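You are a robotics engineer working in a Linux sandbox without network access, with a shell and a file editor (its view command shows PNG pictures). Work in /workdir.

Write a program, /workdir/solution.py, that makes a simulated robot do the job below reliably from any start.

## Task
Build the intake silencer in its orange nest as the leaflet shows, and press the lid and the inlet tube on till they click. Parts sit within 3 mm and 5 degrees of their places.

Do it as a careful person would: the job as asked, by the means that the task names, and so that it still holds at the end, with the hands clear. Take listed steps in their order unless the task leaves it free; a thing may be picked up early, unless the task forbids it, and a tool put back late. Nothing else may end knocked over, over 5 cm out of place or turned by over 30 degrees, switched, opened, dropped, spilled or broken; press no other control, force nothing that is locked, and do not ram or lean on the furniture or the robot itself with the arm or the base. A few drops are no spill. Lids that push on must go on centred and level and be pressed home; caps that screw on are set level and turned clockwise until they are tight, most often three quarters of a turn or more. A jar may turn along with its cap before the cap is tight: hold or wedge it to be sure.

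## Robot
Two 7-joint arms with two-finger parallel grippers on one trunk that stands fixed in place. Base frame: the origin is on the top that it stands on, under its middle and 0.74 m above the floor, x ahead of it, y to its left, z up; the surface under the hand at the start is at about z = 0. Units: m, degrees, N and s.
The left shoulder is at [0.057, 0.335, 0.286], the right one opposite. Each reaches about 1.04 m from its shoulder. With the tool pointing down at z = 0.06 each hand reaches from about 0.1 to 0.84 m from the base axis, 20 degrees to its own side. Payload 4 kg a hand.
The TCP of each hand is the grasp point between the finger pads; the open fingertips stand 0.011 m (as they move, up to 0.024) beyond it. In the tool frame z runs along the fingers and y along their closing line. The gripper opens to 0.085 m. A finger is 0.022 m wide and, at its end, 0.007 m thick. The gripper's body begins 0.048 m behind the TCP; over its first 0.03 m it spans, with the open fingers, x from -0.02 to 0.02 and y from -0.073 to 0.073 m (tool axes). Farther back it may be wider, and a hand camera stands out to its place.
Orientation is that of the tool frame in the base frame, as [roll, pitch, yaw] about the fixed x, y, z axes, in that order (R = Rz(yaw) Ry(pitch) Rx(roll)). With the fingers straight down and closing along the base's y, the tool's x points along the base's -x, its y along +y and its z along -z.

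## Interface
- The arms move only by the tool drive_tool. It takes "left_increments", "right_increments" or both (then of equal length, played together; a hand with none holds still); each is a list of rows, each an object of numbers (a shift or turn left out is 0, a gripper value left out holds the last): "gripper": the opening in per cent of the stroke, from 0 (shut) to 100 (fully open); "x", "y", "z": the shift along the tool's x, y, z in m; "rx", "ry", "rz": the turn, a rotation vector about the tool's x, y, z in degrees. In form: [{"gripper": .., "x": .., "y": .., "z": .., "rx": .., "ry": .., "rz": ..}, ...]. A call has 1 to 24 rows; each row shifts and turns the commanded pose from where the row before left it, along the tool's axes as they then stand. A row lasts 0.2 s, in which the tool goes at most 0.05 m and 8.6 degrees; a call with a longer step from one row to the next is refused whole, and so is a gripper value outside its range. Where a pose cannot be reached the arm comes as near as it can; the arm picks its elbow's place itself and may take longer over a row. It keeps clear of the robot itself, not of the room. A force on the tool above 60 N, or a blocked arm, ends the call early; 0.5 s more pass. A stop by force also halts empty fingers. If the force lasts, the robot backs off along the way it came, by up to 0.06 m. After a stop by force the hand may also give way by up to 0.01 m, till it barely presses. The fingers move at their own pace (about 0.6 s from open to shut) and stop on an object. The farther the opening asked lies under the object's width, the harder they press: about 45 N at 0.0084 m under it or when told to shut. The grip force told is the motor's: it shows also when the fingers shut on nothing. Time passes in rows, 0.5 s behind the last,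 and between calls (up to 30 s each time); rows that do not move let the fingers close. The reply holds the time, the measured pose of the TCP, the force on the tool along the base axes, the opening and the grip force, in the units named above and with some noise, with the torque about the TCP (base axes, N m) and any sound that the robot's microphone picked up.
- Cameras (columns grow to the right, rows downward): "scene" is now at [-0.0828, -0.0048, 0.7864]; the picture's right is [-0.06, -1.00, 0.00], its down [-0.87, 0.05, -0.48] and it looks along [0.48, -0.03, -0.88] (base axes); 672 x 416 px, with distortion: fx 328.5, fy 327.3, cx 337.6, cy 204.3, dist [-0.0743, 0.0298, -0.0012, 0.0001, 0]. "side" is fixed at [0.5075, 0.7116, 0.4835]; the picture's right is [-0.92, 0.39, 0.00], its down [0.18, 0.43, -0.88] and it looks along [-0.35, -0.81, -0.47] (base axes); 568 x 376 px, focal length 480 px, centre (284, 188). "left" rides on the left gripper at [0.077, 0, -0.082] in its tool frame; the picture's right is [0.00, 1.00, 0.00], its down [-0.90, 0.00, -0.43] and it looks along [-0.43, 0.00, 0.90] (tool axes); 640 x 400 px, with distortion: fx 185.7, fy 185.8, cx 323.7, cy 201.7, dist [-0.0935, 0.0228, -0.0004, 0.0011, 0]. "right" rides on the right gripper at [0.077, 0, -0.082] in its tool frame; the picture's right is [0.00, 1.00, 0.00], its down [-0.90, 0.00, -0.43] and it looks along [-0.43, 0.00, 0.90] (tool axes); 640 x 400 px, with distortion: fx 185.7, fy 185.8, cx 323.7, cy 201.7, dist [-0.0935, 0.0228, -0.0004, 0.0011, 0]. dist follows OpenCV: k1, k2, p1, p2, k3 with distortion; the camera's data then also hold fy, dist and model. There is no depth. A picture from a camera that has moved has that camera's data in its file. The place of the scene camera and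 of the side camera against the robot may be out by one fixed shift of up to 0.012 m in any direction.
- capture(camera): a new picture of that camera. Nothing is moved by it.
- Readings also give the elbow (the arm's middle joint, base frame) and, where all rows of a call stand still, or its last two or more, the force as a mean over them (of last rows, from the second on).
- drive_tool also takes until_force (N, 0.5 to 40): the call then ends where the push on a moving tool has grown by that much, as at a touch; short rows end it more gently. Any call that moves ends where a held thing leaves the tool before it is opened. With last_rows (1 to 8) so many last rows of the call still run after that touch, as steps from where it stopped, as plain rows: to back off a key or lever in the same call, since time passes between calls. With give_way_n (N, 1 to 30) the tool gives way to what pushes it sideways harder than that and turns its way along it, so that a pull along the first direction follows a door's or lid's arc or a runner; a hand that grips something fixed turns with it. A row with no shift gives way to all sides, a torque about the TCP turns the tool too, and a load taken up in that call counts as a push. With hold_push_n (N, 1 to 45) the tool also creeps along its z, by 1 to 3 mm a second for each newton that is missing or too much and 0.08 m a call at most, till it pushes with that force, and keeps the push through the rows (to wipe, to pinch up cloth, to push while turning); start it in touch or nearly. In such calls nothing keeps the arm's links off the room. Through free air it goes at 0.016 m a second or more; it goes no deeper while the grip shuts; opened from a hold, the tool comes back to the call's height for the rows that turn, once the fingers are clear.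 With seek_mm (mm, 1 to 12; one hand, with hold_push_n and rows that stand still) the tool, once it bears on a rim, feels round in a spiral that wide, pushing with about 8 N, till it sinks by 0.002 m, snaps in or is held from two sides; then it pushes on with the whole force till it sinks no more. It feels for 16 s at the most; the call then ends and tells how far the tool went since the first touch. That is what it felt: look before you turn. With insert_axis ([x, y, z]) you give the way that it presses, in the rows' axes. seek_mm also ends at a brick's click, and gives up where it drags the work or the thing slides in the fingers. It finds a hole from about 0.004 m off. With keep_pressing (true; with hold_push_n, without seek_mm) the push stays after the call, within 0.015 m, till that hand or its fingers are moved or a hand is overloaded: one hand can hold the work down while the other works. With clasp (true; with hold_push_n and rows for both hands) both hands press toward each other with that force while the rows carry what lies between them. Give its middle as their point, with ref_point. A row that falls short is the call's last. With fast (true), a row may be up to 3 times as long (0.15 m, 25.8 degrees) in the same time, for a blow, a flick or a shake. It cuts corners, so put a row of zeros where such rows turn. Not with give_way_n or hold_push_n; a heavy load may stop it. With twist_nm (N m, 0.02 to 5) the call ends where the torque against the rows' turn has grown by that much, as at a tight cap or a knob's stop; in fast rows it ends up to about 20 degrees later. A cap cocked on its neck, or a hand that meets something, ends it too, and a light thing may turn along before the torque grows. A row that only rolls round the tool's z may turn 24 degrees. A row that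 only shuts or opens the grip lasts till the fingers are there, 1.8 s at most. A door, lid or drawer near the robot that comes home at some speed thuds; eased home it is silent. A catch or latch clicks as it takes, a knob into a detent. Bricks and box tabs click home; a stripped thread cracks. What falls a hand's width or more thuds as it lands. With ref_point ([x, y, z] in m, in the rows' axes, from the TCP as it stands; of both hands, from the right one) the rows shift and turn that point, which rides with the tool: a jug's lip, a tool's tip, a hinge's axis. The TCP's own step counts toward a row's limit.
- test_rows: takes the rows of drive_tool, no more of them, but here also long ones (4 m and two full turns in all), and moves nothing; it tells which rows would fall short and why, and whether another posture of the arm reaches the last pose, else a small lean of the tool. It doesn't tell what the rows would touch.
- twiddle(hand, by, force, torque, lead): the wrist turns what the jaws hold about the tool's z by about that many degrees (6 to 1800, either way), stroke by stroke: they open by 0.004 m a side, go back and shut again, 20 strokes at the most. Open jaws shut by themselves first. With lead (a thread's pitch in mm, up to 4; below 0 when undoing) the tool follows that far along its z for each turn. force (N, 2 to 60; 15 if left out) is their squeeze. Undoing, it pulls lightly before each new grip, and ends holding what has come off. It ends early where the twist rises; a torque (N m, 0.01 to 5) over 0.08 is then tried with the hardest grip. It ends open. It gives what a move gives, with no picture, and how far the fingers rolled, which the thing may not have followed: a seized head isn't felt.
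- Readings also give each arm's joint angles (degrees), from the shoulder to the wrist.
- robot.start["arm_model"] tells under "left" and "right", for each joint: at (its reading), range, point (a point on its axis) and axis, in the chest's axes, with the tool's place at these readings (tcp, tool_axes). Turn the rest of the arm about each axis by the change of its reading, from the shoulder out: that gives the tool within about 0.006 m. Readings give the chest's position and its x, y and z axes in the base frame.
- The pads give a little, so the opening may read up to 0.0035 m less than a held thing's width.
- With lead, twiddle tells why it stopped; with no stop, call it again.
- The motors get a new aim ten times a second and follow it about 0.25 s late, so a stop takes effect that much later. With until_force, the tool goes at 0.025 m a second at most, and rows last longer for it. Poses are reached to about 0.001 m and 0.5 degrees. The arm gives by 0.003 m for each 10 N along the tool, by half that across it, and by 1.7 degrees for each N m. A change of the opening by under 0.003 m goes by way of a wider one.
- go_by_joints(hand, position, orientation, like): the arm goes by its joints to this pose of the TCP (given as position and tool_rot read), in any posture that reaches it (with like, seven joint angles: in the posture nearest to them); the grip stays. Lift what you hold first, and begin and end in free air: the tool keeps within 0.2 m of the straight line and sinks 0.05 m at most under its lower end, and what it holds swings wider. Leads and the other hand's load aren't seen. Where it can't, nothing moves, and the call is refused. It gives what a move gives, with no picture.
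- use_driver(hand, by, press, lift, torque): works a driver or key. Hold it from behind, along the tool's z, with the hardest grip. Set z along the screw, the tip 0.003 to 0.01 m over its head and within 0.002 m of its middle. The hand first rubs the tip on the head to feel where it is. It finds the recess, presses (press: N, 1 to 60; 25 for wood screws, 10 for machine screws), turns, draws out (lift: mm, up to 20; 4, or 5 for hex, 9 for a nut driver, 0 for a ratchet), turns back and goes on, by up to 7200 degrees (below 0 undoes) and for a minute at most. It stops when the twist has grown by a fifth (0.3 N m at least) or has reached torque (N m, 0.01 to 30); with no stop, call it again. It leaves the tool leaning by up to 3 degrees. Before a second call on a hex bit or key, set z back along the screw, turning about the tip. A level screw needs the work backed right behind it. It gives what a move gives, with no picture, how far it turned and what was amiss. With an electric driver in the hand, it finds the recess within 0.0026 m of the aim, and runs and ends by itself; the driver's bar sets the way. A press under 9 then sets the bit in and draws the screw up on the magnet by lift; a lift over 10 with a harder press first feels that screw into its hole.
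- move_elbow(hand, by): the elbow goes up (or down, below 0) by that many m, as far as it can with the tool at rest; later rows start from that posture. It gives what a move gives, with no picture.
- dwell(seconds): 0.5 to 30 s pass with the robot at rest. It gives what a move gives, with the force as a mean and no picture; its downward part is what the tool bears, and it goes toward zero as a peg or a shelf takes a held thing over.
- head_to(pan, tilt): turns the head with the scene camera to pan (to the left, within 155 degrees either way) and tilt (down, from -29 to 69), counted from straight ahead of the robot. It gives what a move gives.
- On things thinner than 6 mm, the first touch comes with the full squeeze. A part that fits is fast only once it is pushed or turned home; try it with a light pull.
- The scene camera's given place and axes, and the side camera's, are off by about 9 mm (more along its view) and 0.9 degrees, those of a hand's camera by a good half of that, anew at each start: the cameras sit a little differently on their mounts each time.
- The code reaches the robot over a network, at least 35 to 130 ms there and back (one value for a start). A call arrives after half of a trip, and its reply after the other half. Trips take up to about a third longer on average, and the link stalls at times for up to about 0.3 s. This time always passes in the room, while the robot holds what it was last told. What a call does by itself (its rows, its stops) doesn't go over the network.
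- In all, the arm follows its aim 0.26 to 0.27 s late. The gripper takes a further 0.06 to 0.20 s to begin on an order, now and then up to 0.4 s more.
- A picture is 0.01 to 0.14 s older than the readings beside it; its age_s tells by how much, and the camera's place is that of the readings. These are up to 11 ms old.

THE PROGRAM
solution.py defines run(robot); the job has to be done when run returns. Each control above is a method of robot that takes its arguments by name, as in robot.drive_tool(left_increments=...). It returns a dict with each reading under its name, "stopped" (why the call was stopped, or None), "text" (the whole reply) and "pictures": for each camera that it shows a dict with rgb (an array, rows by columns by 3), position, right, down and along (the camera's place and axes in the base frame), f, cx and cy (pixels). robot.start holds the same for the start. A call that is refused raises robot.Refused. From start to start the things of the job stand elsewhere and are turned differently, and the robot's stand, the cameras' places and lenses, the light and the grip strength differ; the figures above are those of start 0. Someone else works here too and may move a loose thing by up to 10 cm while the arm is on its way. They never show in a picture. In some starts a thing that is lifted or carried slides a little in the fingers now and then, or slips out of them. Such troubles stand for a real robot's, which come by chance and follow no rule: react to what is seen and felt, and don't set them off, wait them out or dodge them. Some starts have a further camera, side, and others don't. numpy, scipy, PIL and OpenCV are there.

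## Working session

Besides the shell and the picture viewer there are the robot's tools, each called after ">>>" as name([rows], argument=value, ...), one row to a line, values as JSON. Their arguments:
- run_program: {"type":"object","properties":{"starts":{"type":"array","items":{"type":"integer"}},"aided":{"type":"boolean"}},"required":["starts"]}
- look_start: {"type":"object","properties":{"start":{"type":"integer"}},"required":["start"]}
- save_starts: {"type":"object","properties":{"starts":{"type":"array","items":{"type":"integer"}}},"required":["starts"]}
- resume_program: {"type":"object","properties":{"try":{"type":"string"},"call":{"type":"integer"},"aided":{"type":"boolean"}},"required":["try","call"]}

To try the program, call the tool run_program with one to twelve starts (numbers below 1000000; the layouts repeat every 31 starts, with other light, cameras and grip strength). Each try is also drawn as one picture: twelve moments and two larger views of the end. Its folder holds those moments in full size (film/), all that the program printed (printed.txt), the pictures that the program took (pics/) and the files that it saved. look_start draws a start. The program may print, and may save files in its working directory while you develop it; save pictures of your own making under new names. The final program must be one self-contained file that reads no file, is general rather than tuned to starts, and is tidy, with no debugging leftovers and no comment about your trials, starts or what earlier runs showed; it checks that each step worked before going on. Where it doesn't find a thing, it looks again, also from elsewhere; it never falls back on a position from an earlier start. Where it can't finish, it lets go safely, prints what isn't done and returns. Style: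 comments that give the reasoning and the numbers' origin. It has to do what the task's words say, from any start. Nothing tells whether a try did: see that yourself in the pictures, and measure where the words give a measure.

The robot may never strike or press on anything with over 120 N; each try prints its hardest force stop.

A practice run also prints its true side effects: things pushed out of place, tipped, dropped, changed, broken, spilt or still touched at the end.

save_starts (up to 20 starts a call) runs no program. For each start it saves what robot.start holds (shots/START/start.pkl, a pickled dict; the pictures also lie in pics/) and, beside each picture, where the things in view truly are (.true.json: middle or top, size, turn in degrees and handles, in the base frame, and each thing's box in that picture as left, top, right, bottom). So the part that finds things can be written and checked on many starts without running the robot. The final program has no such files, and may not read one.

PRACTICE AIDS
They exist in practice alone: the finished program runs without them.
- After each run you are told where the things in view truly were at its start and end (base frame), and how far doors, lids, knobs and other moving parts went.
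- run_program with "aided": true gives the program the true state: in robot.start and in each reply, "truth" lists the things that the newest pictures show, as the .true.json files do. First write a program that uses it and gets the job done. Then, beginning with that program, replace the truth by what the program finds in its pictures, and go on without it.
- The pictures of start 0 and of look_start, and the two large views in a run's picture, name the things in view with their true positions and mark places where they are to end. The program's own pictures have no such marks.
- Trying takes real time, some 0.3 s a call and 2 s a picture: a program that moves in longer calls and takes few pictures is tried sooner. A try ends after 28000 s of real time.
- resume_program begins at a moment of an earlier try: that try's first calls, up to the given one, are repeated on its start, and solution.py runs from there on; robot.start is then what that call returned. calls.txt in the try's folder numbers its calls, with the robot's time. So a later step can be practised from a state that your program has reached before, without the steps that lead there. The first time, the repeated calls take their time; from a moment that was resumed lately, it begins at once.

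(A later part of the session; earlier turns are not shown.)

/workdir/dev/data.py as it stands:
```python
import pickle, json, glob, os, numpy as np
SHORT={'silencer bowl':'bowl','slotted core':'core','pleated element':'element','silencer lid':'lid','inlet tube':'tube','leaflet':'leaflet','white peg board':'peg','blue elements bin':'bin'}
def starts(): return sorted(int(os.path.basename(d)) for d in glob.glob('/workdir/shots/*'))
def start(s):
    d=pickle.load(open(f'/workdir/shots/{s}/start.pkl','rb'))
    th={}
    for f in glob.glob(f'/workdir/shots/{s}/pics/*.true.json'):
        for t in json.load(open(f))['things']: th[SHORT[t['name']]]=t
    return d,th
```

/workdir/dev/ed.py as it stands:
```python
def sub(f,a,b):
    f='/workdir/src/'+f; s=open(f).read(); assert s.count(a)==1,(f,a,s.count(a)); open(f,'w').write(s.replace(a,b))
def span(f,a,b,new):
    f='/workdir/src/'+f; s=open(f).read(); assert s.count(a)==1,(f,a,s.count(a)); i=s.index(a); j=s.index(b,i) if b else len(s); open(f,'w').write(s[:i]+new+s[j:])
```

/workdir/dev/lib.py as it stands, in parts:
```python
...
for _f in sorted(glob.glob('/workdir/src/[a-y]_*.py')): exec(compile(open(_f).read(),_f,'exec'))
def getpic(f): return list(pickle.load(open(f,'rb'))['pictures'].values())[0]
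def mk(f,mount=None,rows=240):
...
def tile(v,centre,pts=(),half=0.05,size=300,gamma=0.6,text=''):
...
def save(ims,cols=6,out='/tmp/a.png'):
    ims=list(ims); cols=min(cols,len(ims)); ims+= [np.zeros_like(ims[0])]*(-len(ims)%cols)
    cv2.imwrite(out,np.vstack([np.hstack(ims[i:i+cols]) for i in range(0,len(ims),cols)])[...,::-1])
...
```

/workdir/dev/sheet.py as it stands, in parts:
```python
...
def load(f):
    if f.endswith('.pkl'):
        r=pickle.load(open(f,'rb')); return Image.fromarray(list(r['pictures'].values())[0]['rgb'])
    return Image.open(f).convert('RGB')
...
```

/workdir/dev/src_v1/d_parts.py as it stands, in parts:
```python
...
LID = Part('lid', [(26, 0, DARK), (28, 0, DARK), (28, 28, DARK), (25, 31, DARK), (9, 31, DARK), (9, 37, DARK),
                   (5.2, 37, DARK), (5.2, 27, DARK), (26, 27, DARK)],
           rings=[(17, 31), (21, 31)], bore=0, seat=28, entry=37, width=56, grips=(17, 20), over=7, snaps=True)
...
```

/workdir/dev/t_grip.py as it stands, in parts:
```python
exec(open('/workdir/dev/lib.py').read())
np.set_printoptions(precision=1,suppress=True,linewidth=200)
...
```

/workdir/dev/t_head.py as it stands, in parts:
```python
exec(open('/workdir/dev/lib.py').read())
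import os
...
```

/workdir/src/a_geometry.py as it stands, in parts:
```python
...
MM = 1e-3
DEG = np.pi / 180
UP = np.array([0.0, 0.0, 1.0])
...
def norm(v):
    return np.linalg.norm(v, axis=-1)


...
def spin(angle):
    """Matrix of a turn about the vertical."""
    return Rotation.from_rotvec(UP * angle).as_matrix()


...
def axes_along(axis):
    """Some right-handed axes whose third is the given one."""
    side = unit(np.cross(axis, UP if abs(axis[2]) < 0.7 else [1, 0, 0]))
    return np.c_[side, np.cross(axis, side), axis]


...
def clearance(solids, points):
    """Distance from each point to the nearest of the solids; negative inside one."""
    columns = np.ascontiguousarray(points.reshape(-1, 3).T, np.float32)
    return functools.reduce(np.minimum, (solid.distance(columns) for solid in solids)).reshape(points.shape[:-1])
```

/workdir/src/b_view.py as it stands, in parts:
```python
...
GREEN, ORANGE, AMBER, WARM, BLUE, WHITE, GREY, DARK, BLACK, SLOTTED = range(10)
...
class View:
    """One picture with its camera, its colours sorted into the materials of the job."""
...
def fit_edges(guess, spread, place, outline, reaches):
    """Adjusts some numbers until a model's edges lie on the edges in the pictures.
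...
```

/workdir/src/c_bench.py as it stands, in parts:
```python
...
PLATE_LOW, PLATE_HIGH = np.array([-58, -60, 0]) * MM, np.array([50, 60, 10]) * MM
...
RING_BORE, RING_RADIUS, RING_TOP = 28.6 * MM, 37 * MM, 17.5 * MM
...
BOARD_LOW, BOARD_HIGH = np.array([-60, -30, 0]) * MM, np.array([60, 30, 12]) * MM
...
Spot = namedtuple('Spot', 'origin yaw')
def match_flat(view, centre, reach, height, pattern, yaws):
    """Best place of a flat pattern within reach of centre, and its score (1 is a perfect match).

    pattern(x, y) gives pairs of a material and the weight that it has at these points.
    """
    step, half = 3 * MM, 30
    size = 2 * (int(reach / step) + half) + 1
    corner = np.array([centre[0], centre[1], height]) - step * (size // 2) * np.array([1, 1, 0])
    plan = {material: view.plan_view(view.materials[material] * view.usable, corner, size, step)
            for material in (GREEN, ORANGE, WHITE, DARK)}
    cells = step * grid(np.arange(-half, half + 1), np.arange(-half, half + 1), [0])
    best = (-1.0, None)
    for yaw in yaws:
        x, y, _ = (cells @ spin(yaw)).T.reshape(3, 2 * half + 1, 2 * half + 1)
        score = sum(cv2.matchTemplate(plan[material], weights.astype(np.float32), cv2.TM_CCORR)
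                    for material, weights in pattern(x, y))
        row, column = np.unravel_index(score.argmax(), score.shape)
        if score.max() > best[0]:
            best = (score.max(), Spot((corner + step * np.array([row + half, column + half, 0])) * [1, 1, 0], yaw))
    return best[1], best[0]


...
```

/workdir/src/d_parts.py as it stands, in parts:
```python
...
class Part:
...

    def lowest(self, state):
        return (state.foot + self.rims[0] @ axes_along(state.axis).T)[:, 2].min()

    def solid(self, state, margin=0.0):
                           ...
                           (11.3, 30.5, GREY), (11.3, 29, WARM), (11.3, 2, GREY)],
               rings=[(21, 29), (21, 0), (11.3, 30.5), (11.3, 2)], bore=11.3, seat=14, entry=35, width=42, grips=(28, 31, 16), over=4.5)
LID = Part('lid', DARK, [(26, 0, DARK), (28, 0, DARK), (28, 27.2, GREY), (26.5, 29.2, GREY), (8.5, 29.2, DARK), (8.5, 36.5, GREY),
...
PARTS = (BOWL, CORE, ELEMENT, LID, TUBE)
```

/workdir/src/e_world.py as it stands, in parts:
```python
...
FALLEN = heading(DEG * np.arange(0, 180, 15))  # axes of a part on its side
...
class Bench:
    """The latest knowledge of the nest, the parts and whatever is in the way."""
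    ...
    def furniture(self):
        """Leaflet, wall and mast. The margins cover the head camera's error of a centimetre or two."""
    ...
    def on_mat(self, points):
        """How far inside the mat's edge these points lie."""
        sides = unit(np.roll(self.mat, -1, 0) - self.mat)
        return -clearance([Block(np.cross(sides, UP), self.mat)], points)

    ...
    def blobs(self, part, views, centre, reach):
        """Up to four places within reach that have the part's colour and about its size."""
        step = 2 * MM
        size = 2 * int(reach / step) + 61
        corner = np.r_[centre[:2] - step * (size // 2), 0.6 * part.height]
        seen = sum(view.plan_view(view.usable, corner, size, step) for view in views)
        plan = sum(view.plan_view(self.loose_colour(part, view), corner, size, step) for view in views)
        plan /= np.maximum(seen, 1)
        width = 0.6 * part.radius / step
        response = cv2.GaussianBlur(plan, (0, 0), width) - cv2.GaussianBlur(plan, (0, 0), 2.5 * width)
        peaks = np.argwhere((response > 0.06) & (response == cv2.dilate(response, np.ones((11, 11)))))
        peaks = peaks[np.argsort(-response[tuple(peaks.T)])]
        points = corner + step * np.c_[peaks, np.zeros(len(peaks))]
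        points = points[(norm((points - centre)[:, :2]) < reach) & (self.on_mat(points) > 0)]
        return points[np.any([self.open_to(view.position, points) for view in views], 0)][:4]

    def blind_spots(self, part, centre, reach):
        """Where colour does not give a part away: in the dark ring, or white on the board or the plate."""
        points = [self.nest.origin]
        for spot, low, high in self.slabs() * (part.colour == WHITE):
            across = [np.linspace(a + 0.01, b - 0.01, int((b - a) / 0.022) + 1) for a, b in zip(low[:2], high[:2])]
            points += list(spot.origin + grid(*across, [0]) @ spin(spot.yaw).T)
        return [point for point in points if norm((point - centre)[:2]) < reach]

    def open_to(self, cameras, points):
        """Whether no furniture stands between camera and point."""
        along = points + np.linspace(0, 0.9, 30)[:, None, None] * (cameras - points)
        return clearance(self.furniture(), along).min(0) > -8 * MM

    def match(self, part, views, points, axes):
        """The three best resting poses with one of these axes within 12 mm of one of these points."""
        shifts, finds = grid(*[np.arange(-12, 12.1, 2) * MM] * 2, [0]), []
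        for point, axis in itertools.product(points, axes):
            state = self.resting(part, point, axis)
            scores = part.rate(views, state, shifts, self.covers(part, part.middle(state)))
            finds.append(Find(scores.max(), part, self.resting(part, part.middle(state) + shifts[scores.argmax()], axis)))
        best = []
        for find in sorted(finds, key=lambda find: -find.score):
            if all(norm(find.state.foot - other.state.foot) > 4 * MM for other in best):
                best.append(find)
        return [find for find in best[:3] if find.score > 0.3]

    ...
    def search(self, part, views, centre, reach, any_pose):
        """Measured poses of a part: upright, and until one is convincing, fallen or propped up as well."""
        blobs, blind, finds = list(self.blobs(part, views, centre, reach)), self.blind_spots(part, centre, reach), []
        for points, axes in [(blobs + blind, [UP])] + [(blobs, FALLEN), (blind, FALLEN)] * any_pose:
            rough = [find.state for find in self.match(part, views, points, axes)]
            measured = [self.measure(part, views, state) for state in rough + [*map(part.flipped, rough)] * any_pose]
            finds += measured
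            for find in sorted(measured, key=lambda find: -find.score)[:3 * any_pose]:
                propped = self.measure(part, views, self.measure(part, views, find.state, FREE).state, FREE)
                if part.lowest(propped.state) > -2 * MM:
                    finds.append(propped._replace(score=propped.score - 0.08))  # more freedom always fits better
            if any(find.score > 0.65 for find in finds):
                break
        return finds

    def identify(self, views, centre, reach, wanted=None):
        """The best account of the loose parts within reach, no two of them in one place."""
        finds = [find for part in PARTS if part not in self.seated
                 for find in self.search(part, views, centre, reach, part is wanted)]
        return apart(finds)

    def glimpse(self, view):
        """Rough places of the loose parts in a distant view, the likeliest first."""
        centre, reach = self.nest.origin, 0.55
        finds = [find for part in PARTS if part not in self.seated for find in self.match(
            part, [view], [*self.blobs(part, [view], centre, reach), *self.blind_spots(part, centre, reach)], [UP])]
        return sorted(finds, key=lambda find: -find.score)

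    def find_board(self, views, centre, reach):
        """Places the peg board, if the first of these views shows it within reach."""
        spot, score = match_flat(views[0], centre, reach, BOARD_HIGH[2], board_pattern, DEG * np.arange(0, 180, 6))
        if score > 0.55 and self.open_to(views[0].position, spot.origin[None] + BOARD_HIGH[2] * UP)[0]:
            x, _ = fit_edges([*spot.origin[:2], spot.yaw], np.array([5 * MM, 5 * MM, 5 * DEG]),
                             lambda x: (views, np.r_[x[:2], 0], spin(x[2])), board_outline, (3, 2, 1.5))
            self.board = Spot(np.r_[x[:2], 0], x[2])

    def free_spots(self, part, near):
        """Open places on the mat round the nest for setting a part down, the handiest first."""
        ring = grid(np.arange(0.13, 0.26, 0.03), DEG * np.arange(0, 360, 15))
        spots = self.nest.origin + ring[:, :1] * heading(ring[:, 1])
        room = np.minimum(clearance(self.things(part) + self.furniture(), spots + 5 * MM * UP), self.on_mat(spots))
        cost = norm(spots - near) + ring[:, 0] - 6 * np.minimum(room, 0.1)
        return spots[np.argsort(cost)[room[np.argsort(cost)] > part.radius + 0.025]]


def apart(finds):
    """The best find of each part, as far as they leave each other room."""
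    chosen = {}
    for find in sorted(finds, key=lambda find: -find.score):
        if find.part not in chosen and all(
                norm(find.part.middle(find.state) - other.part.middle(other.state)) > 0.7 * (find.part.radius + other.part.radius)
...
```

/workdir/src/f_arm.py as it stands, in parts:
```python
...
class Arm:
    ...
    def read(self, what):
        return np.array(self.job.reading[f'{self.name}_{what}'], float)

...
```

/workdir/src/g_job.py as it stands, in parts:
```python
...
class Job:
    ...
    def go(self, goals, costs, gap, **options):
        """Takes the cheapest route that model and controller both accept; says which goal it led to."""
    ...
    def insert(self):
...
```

```bash
cd /workdir; cat > /tmp/stops.py <<'E'
import pickle,glob,re,collections
C=collections.Counter(); ex={}
for f in sorted(glob.glob('/workdir/runs/*/log.pkl')):
    log=pickle.load(open(f,'rb'))
    for n,a,r in log:
        if r.get('stopped'):
            k=re.sub(r'[-\d.]+','#',r['stopped']); C[k]+=1; ex[k]=(f,a.keys(),r['text'])
        for l in r.get('text','').splitlines():
            if l.startswith('heard'): C[l]+=1
for k,v in C.items(): print(v,k)
for k in ex: print('----',ex[k][0],ex[k][1]); print(ex[k][2][:900])
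E
python3 /tmp/stops.py
```

```text
20 stopped in row # (right hand): the force on the tool changed by as much as was asked; the commanded pose now lies on the row's line, as far along as the tool got
19 stopped in row # (left hand): the force on the tool changed by as much as was asked; the commanded pose now lies on the row's line, as far along as the tool got
2 stopped in row # (left hand): the held thing left the tool; the commanded pose is now the measured one
6 heard: snap
---- /workdir/runs/011_start26/log.pkl dict_keys(['right_increments', 'until_force'])
time: 572.9
left_position: [0.3582, 0.3824, 0.3391]
left_tool_rot: [179.8, -0.1, -29.9]
left_force: [0.1, -0.4, 0.3]
left_ft_torque: [0.01, -0.01, 0.04]
left_finger_gap: 0.0851
left_grasp_force: 0.0
left_joint angles: [0.7, -1.2, 11.0, 101.8, 0.0, 79.4, 40.2]
left_elbow: [0.0541, 0.3357, 0.7075]
right_position: [0.3204, 0.0507, 0.099]
right_tool_rot: [-179.9, -0.1, 45.1]
right_force: [0.5, 0.0, 0.9]
right_ft_torque: [0.02, -0.06, 0.0]
right_finger_gap: 0.013
right_grasp_force: 21.6
right_joint angles: [47.1, 35.6, -12.5, 100.2, 10.1, 45.1, -19.3]
right_elbow: [0.2275, -0.1567, 0.6289]
right joints allow a turn about the tool's z of: [220.0, -240.0]
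chest position: [0.0003, -0.0003, 0.2859]
chest axes: [[1.0, 0.0, 0.0], [0.0, 1.0, 0.0], [0.0, 0.0, 1.0]]
head pan, tilt: [10.6, 58.5]
stopped in row 10 (right hand): the force on the tool changed by as much as was asked; the commanded pose no
---- /workdir/runs/011_start28/log.pkl dict_keys(['left_increments', 'until_force'])
time: 107.5
left_position: [0.2706, -0.1008, 0.0396]
left_tool_rot: [-179.9, -0.1, -89.9]
left_force: [-0.3, -0.2, 0.3]
left_ft_torque: [0.0, -0.01, 0.01]
left_finger_gap: 0.0559
left_grasp_force: 39.6
left_joint angles: [55.0, 43.6, -13.8, 98.9, 15.2, 39.2, 13.0]
left_elbow: [0.2322, 0.0937, 0.59]
right_position: [0.3583, -0.38, 0.3407]
right_tool_rot: [180.0, -0.2, -0.1]
right_force: [0.7, 0.7, 0.6]
right_ft_torque: [0.0, 0.05, 0.0]
right_finger_gap: 0.0851
right_grasp_force: 0.1
right_joint angles: [-3.4, -1.3, 6.3, 101.5, 0.1, 79.5, 9.5]
right_elbow: [0.0532, -0.3354, 0.707]
left joints allow a turn about the tool's z of: [200.0, -250.0]
chest position: [0.0001, -0.0, 0.2855]
chest axes: [[1.0, 0.0, 0.0], [0.0, 1.0, 0.0], [0.0, 0.0, 1.0]]
head pan, tilt: [-20.9, 66.4]
stopped in row 7 (left hand): the force on the tool changed by as much as was asked; the commanded pose now lies on t
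---- /workdir/runs/011_start26/log.pkl dict_keys(['left_increments'])
time: 147.2
left_position: [0.4284, -0.0664, 0.073]
left_tool_rot: [179.9, 0.0, -75.1]
left_force: [1.0, 0.1, -0.4]
left_ft_torque: [-0.09, 0.09, 0.0]
left_finger_gap: 0.0
left_grasp_force: 18.1
left_joint angles: [32.7, 48.3, -25.3, 83.5, 23.2, 53.4, 10.5]
left_elbow: [0.324, 0.1652, 0.5684]
right_position: [0.3597, -0.381, 0.3401]
right_tool_rot: [-179.8, -0.1, 30.2]
right_force: [0.1, -0.6, 0.4]
right_ft_torque: [-0.02, 0.0, -0.01]
right_finger_gap: 0.0851
right_grasp_force: 0.0
right_joint angles: [0.1, -1.0, 10.1, 101.4, 0.0, 79.6, 40.2]
right_elbow: [0.0532, -0.3366, 0.7062]
left joints allow a turn about the tool's z of: [190.0, -240.0]
chest position: [0.0003, -0.0003, 0.2859]
chest axes: [[1.0, 0.0001, 0.0], [-0.0001, 1.0, 0.0], [0.0, 0.0, 1.0]]
head pan, tilt: [10.6, 58.5]
stopped in row 8 (left hand): the held thing left the tool; the commanded pose is now the measured one
```

```bash
cd /workdir/dev && cat > /tmp/e1.py <<'E'
import sys; sys.path.insert(0,'/workdir/dev')
from ed import *
# ---- parts
sub('d_parts.py','''    def lowest(self, state):
        return (state.foot + self.rims[0] @ axes_along(state.axis).T)[:, 2].min()
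''','''    def corners(self, state):
        return state.foot + self.rims[0] @ axes_along(state.axis).T
''')
sub('d_parts.py','grips=(28, 31, 16), over=4.5','grips=(26.5, 30, 16), over=4.5')
# ---- world
sub('e_world.py','if part.lowest(propped.state) > -2 * MM:','if part.corners(propped.state)[:, 2].min() > -2 * MM:')
sub('e_world.py','"""Up to four places within reach that have the part\'s colour and about its size."""','"""Places within reach that have the part\'s colour and about its size, the clearest first."""')
sub('e_world.py','for view in views], 0)][:4]','for view in views], 0)]')
sub('e_world.py','"""The three best resting poses with one of these axes within 12 mm of one of these points."""','"""Resting poses with one of these axes within 12 mm of one of these points, the best first."""')
sub('e_world.py','return [find for find in best[:3] if find.score > 0.3]','return best')
span('e_world.py','        blobs, blind, finds = list(self.blobs','            measured = [self.measure','''        blobs, blind, finds = [*self.blobs(part, views, centre, reach)[:4]], self.blind_spots(part, centre, reach), []
        for points, axes in [(blobs + blind, [UP])] + [(blobs, FALLEN), (blind, FALLEN)] * any_pose:
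            rough = [find.state for find in self.match(part, views, points, axes)[:3] if find.score > 0.3]
''')
span('e_world.py','    def glimpse(self, view):','    def free_spots','''    def glimpse(self, view):
        """Rough places of the loose parts in a distant view, the likeliest first."""
        centre, reach, finds = self.nest.origin, 0.55, []
        for part in PARTS[len(self.seated):]:
            finds += self.match(part, [view], self.blobs(part, [view], centre, reach)[:8], [UP])
            # From this far a part in a blind spot is a mere guess: the board's boss looks much like the core.
            finds += [find._replace(score=0.6 * find.score)
                      for find in self.match(part, [view], self.blind_spots(part, centre, reach), [UP])]
        return sorted(finds, key=lambda find: -find.score)

    def find_board(self, views, centre, reach):
        """Places the peg board, if the first of these views shows it within reach."""
        spot, score = match_flat(views[0], centre, reach, BOARD_HIGH[2], board_pattern, DEG * np.arange(0, 180, 6))
        glare = norm(spot.origin - self.nest.origin) < PLATE_HIGH[0] + BOARD_HIGH[1]  # the plate can shine as white
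        if score > 0.55 and not glare and self.open_to(views[0].position, spot.origin[None] + BOARD_HIGH[2] * UP)[0]:
            x, fit = fit_edges([*spot.origin[:2], spot.yaw], np.array([5 * MM, 5 * MM, 5 * DEG]),
                               lambda x: (views, np.r_[x[:2], 0], spin(x[2])), board_outline, (3, 2, 1.5))
            if fit > 0.4:
                self.board = Spot(np.r_[x[:2], 0], x[2])

    def blocker(self, part):
        """A later part that stands or lies where this one is to go."""
        for other in PARTS[PARTS.index(part) + 1:]:
            if other in self.states:
                if norm((other.corners(self.states[other]) - self.nest.origin)[:, :2]).min() < RING_BORE + MM:
                    return other
        return None

''')
sub('e_world.py','''        finds = [find for part in PARTS if part not in self.seated
                 for find in self.search(part, views, centre, reach, part is wanted)]
        return apart(finds)''','''        return apart([find for part in PARTS[len(self.seated):]
                      for find in self.search(part, views, centre, reach, part is wanted)])''')
E
python3 /tmp/e1.py; rm -f bench2_0.pkl bench2_1.pkl; export OMP_NUM_THREADS=1; (python3 t_head.py 0 > /tmp/h0.txt 2>&1 & python3 t_head.py 1 > /tmp/h1.txt 2>&1; wait); cat /tmp/h0.txt /tmp/h1.txt | sort -n | cut -c1-200
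```

```text
   0 2s board bowl 0.79/0.34; core 0.84/0.42; element 0.78/0.27; lid 0.84/0.65; tube 0.79/0.04
   1 2s board bowl 0.76/0.32; core 0.77/0.43; element 0.78/0.37; lid 0.82/0.64; tube 0.83/0.04
   2 3s board bowl 0.62/0.38; core 0.59/0.57; element 0.70/0.26; lid 0.75/0.65; tube 0.79/0.03
   3 3s board bowl 0.83/0.31; core 0.84/0.71; element 0.74/0.34; lid 0.85/0.67; tube 0.79/0.03
   4 2s board bowl 0.79/0.28; core 0.87/0.56; element 0.77/0.34; lid 0.85/0.65; tube 0.81/0.04
   5 3s board bowl 0.79/0.30; core 0.85/0.47; element 0.80/0.27; lid 0.82/0.62; tube 0.80/0.04
   6 2s board bowl 0.84/0.31; core 0.80/0.48; element 0.80/0.27; lid 0.81/0.64; tube 0.81/0.04
   7 3s board bowl 0.71/0.35; MISS core 0.58/0.59 [0.728, -0.038, 0.018] got [ 0.95 -0.18  0.02]; element 0.68/0.19; lid 0.74/0.61; tube 0.61/0.01
   8 3s board bowl 0.82/0.35; MISS core 0.45/0.53 [0.246, -0.089, 0.028] got [ 0.03 -0.33  0.02]; element 0.76/0.39; lid 0.82/0.60; tube 0.79/0.04
   9 2s board bowl 0.88/0.31; core 0.84/0.44; element 0.79/0.39; lid 0.80/0.65; tube 0.72/0.04
  10 2s board bowl 0.67/0.37; core 0.85/0.46; element 0.79/0.28; lid 0.85/0.64; tube 0.82/0.03
  11 2s board bowl 0.85/0.36; core 0.48/0.47; element 0.82/0.41; lid 0.87/0.66; tube 0.83/0.04
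  12 3s board bowl 0.85/0.43; MISS core 0.00/0.68 [0.597, 0.016, 0.018] got [0.63 0.02 0.02]; element 0.81/0.32; MISS lid 0.00/0.74 [0.556, -0.185, 0.019] got [ 0.59 -0.19  0.02]; tube 0.75/0.03
  13 3s board bowl 0.80/0.39; MISS core 0.38/0.55 [0.342, -0.033, 0.028] got [ 0.03 -0.32  0.02]; element 0.76/0.28; lid 0.71/0.61; tube 0.70/0.03
  14 2s board bowl 0.84/0.35; core 0.49/0.41; element 0.82/0.26; lid 0.85/0.68; tube 0.84/0.04
  15 2s board bowl 0.72/0.31; core 0.84/0.54; element 0.80/0.27; lid 0.82/0.65; tube 0.80/0.04
  16 2s board bowl 0.87/0.18; core 0.79/0.56; element 0.80/0.40; lid 0.76/0.67; tube 0.81/0.04
  17 2s board bowl 0.76/0.18; core 0.86/0.55; element 0.80/0.26; MISS lid 0.00/0.62 [0.052, -0.094, 0.019] got [-0.09 -0.03  0.02]; tube 0.81/0.04
  18 2s board bowl 0.76/0.28; core 0.81/0.51; element 0.74/0.27; lid 0.80/0.65; tube 0.75/0.04
  19 3s board bowl 0.77/0.25; core 0.87/0.45; element 0.84/0.28; lid 0.83/0.65; tube 0.81/0.04
  20 2s board bowl 0.87/0.37; core 0.84/0.52; element 0.75/0.37; lid 0.85/0.63; tube 0.80/0.04
  21 2s board bowl 0.75/0.28; core 0.79/0.43; element 0.78/0.25; lid 0.73/0.64; tube 0.77/0.04
  22 2s board bowl 0.82/0.29; core 0.78/0.45; element 0.78/0.26; lid 0.80/0.63; tube 0.76/0.04
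  23 2s board bowl 0.72/0.43; MISS core 0.41/0.66 [0.397, -0.101, 0.008] got [0.73 0.43 0.02]; element 0.67/0.24; lid 0.79/0.52; tube 0.79/0.04
  24 2s board bowl 0.76/0.14; MISS core 0.39/0.49 [0.231, -0.051, 0.028] got [0.03 0.31 0.02]; element 0.78/0.35; lid 0.71/0.63; tube 0.76/0.07
  25 3s board bowl 0.80/0.44; MISS core 0.44/0.52 [0.408, 0.031, 0.028] got [ 0.01 -0.33  0.02]; element 0.75/0.29; lid 0.81/0.57; tube 0.75/0.06
  26 2s board bowl 0.80/0.31; core 0.76/0.47; element 0.76/0.34; lid 0.82/0.63; tube 0.78/0.04
  27 2s board bowl 0.72/0.31; core 0.84/0.43; element 0.80/0.25; lid 0.78/0.64; tube 0.79/0.04
  28 2s board bowl 0.80/0.35; core 0.87/0.44; element 0.84/0.27; lid 0.82/0.66; tube 0.84/0.04
  29 2s board bowl 0.80/0.30; core 0.84/0.53; element 0.76/0.27; lid 0.82/0.62; tube 0.81/0.04
  30 2s board bowl 0.85/0.17; MISS core 0.43/0.51 [0.291, 0.136, 0.028] got [0.01 0.05 0.02]; element 0.77/0.28; lid 0.79/0.68; tube 0.81/0.03
  31 2s board bowl 0.75/0.35; core 0.84/0.56; element 0.80/0.26; lid 0.84/0.64; tube 0.84/0.04
  32 2s board bowl 0.78/0.36; core 0.82/0.51; element 0.79/0.34; lid 0.86/0.66; tube 0.85/0.04
  33 2s board bowl 0.70/0.30; core 0.67/0.52; element 0.72/0.25; lid 0.76/0.67; tube 0.74/0.02
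  38 2s board bowl 0.58/0.37; MISS core 0.46/0.54 [0.728, -0.038, 0.018] got [ 0.84 -0.21  0.02]; element 0.66/0.16; lid 0.77/0.59; tube 0.56/0.02
  43 2s board bowl 0.84/0.42; core 0.71/0.52; element 0.80/0.39; lid 0.73/0.65; tube 0.73/0.03
  44 2s board bowl 0.82/0.43; MISS core 0.38/0.51 [0.342, -0.033, 0.028] got [ 0.01 -0.32  0.02]; element 0.74/0.41; lid 0.62/0.64; tube 0.67/0.04
  54 2s board bowl 0.79/0.31; core 0.45/0.44; element 0.81/0.27; lid 0.83/0.66; tube 0.79/0.04
  55 2s board bowl 0.82/0.14; MISS core 0.48/0.52 [0.231, -0.051, 0.028] got [0.03 0.39 0.02]; element 0.79/0.33; lid 0.82/0.66; tube 0.78/0.07
  56 2s board bowl 0.76/0.43; MISS core 0.41/0.56 [0.408, 0.031, 0.028] got [0.8  0.36 0.02]; element 0.75/0.29; lid 0.78/0.61; tube 0.69/0.07
  57 2s board bowl 0.82/0.30; core 0.81/0.47; element 0.78/0.28; lid 0.79/0.62; tube 0.82/0.04
  85 2s board bowl 0.83/0.39; MISS core 0.44/0.62 [0.397, -0.101, 0.008] got [0.73 0.41 0.02]; element 0.78/0.28; lid 0.80/0.58; tube 0.78/0.04
  88 2s board bowl 0.83/0.28; core 0.78/0.48; element 0.76/0.26; lid 0.80/0.66; tube 0.80/0.04
 116 2s board bowl 0.80/0.32; MISS core 0.44/0.49 [0.397, -0.101, 0.008] got [0.02 0.32 0.02]; element 0.81/0.26; lid 0.83/0.63; tube 0.82/0.04
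 119 2s board bowl 0.78/0.32; MISS core 0.48/0.80 [0.421, -0.12, 0.03] got [ 0.45 -0.14  0.02]; element 0.72/0.25; lid 0.84/0.63; tube 0.79/0.04
1001 2s board bowl 0.79/0.31; core 0.71/0.48; element 0.76/0.25; lid 0.73/0.62; tube 0.65/0.04
1002 2s board bowl 0.74/0.34; core 0.73/0.50; element 0.79/0.27; lid 0.78/0.63; tube 0.80/0.04
1003 2s board bowl 0.84/0.34; core 0.51/0.48; element 0.78/0.26; lid 0.87/0.67; tube 0.87/0.04
1004 2s board bowl 0.79/0.42; core 0.72/0.53; element 0.73/0.35; lid 0.61/0.62; tube 0.66/0.02
1005 2s board bowl 0.75/0.44; MISS core 0.40/0.55 [0.342, -0.033, 0.028] got [0.33 0.18 0.02]; element 0.73/0.26; lid 0.69/0.64; tube 0.70/0.04
1006 2s board bowl 0.80/0.34; MISS core 0.41/0.50 [0.276, -0.01, 0.028] got [ 0.02 -0.3   0.02]; element 0.78/0.40; lid 0.80/0.62; tube 0.78/0.04
```

```bash
cd /workdir/dev && cat > /tmp/t17.py <<'E'
exec(open('/workdir/dev/lib.py').read())
B={**pickle.load(open('/workdir/dev/bench2_0.pkl','rb')),**pickle.load(open('/workdir/dev/bench2_1.pkl','rb'))}
ims=[]
for s in (17,3,16,29):
    d,th=start(s); v=View(d['pictures']['scene']); v.rgb=d['pictures']['scene']['rgb']
    n,l,m,bo=B[s]; b=Bench(Spot(*n),Spot(*l),m); b.board=bo and Spot(*bo)
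    bl=b.blobs(LID,[v],b.nest.origin,.55); print(s,th['lid']['centre'],np.round(bl[:10,:2],3).tolist())
    ims.append(tile(v,np.array([.05,0,0.]),[(bl,(255,0,0))],half=.25,size=450))
    w=copy.copy(v); w.rgb=np.repeat(v.materials[DARK][...,None],3,-1)*255; ims.append(tile(w,np.array([.05,0,0.]),[(bl,(255,0,0))],half=.25,size=450))
save(ims,4)
E
OMP_NUM_THREADS=1 python3 /tmp/t17.py
```

```text
17 [0.052, -0.094, 0.019] [[0.12, 0.159], [0.054, -0.021], [-0.092, -0.019], [0.324, 0.287], [0.242, 0.085], [0.078, -0.317]]
3 [0.247, 0.144, 0.019] [[0.26, 0.152], [0.366, 0.172], [0.076, 0.006], [0.104, 0.056], [0.72, 0.166], [0.722, 0.224], [0.32, 0.01], [0.09, 0.304], [0.086, -0.288], [0.25, 0.002]]
16 [0.101, 0.106, 0.019] [[0.235, 0.231], [0.097, 0.107], [0.061, -0.005], [0.359, 0.173], [-0.081, 0.001], [0.299, 0.051], [0.085, -0.301]]
29 [0.141, -0.003, 0.019] [[0.299, 0.341], [0.135, 0.005], [0.103, 0.087], [0.699, -0.173], [0.301, 0.107], [0.073, -0.285], [0.697, 0.423]]
```

View /tmp/a.png

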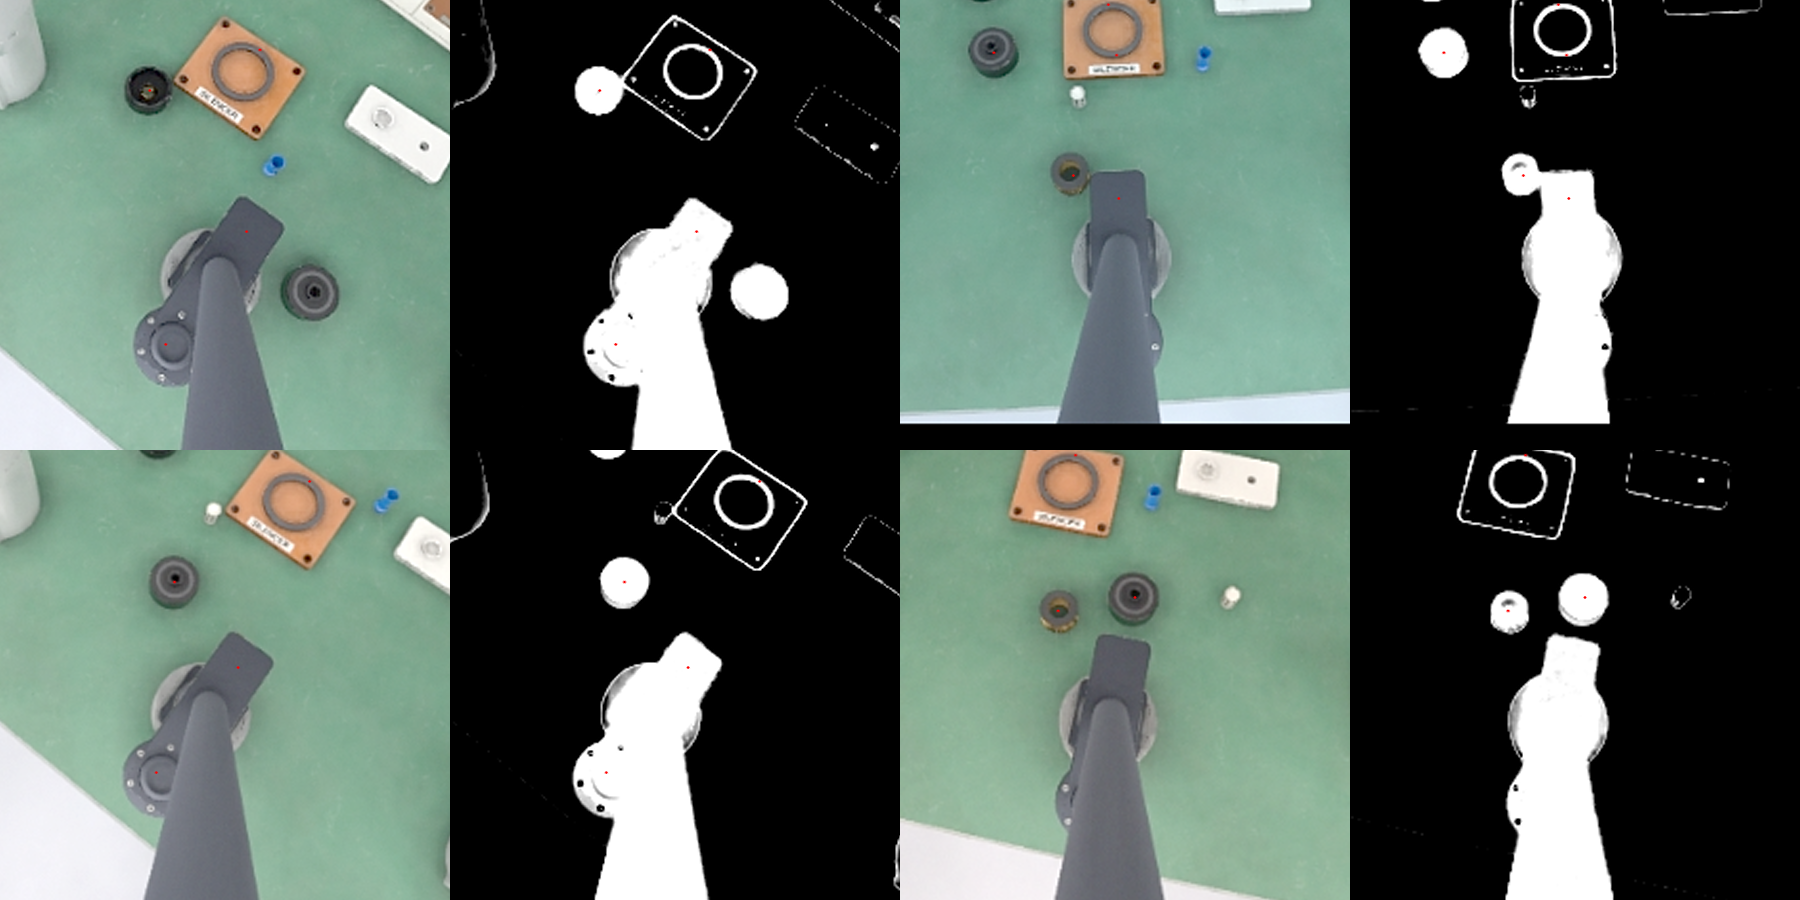

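```bash
cd /workdir/dev && cat > /tmp/t17.py <<'E'
exec(open('/workdir/dev/lib.py').read())
B={**pickle.load(open('/workdir/dev/bench2_0.pkl','rb')),**pickle.load(open('/workdir/dev/bench2_1.pkl','rb'))}
for s in (17,):
    d,th=start(s); v=View(d['pictures']['scene'])
    n,l,m,bo=B[s]; b=Bench(Spot(*n),Spot(*l),m); b.board=bo and Spot(*bo)
    p=np.array([th['lid']['centre']]); print(v.position,b.on_mat(p),b.open_to(v.position,p))
    al=p+np.linspace(0,.9,30)[:,None,None]*(v.position-p)
    for k in b.furniture(): print(np.round(clearance([k],al).min(),3),clearance([k],al).argmin())
    print(np.round(m,2))
E
OMP_NUM_THREADS=1 python3 /tmp/t17.py
```

```text
[-0.1078  0.0404  0.7777] [0.20178567] [ True]
0.033 4
0.039 6
-0.007 23
0.291 0
0.603 0
[[ 0.66 -0.35  0.  ]
 [ 0.64  0.51  0.  ]
 [ 0.64  0.62  0.  ]
 [ 0.43  0.83  0.  ]
 [-0.15  0.83  0.  ]
 [-0.21  0.83  0.  ]
 [-0.21  0.56  0.  ]
 [-0.2   0.02  0.  ]
 [-0.2  -0.1   0.  ]
 [-0.1  -0.23  0.  ]
 [-0.01 -0.35  0.  ]
 [-0.01 -0.35  0.  ]
 [ 0.25 -0.56  0.  ]
 [ 0.27 -0.58  0.  ]
 [ 0.29 -0.58  0.  ]
 [ 0.31 -0.57  0.  ]
 [ 0.49 -0.52  0.  ]
 [ 0.62 -0.48  0.  ]
 [ 0.65 -0.47  0.  ]
 [ 0.66 -0.47  0.  ]]
```

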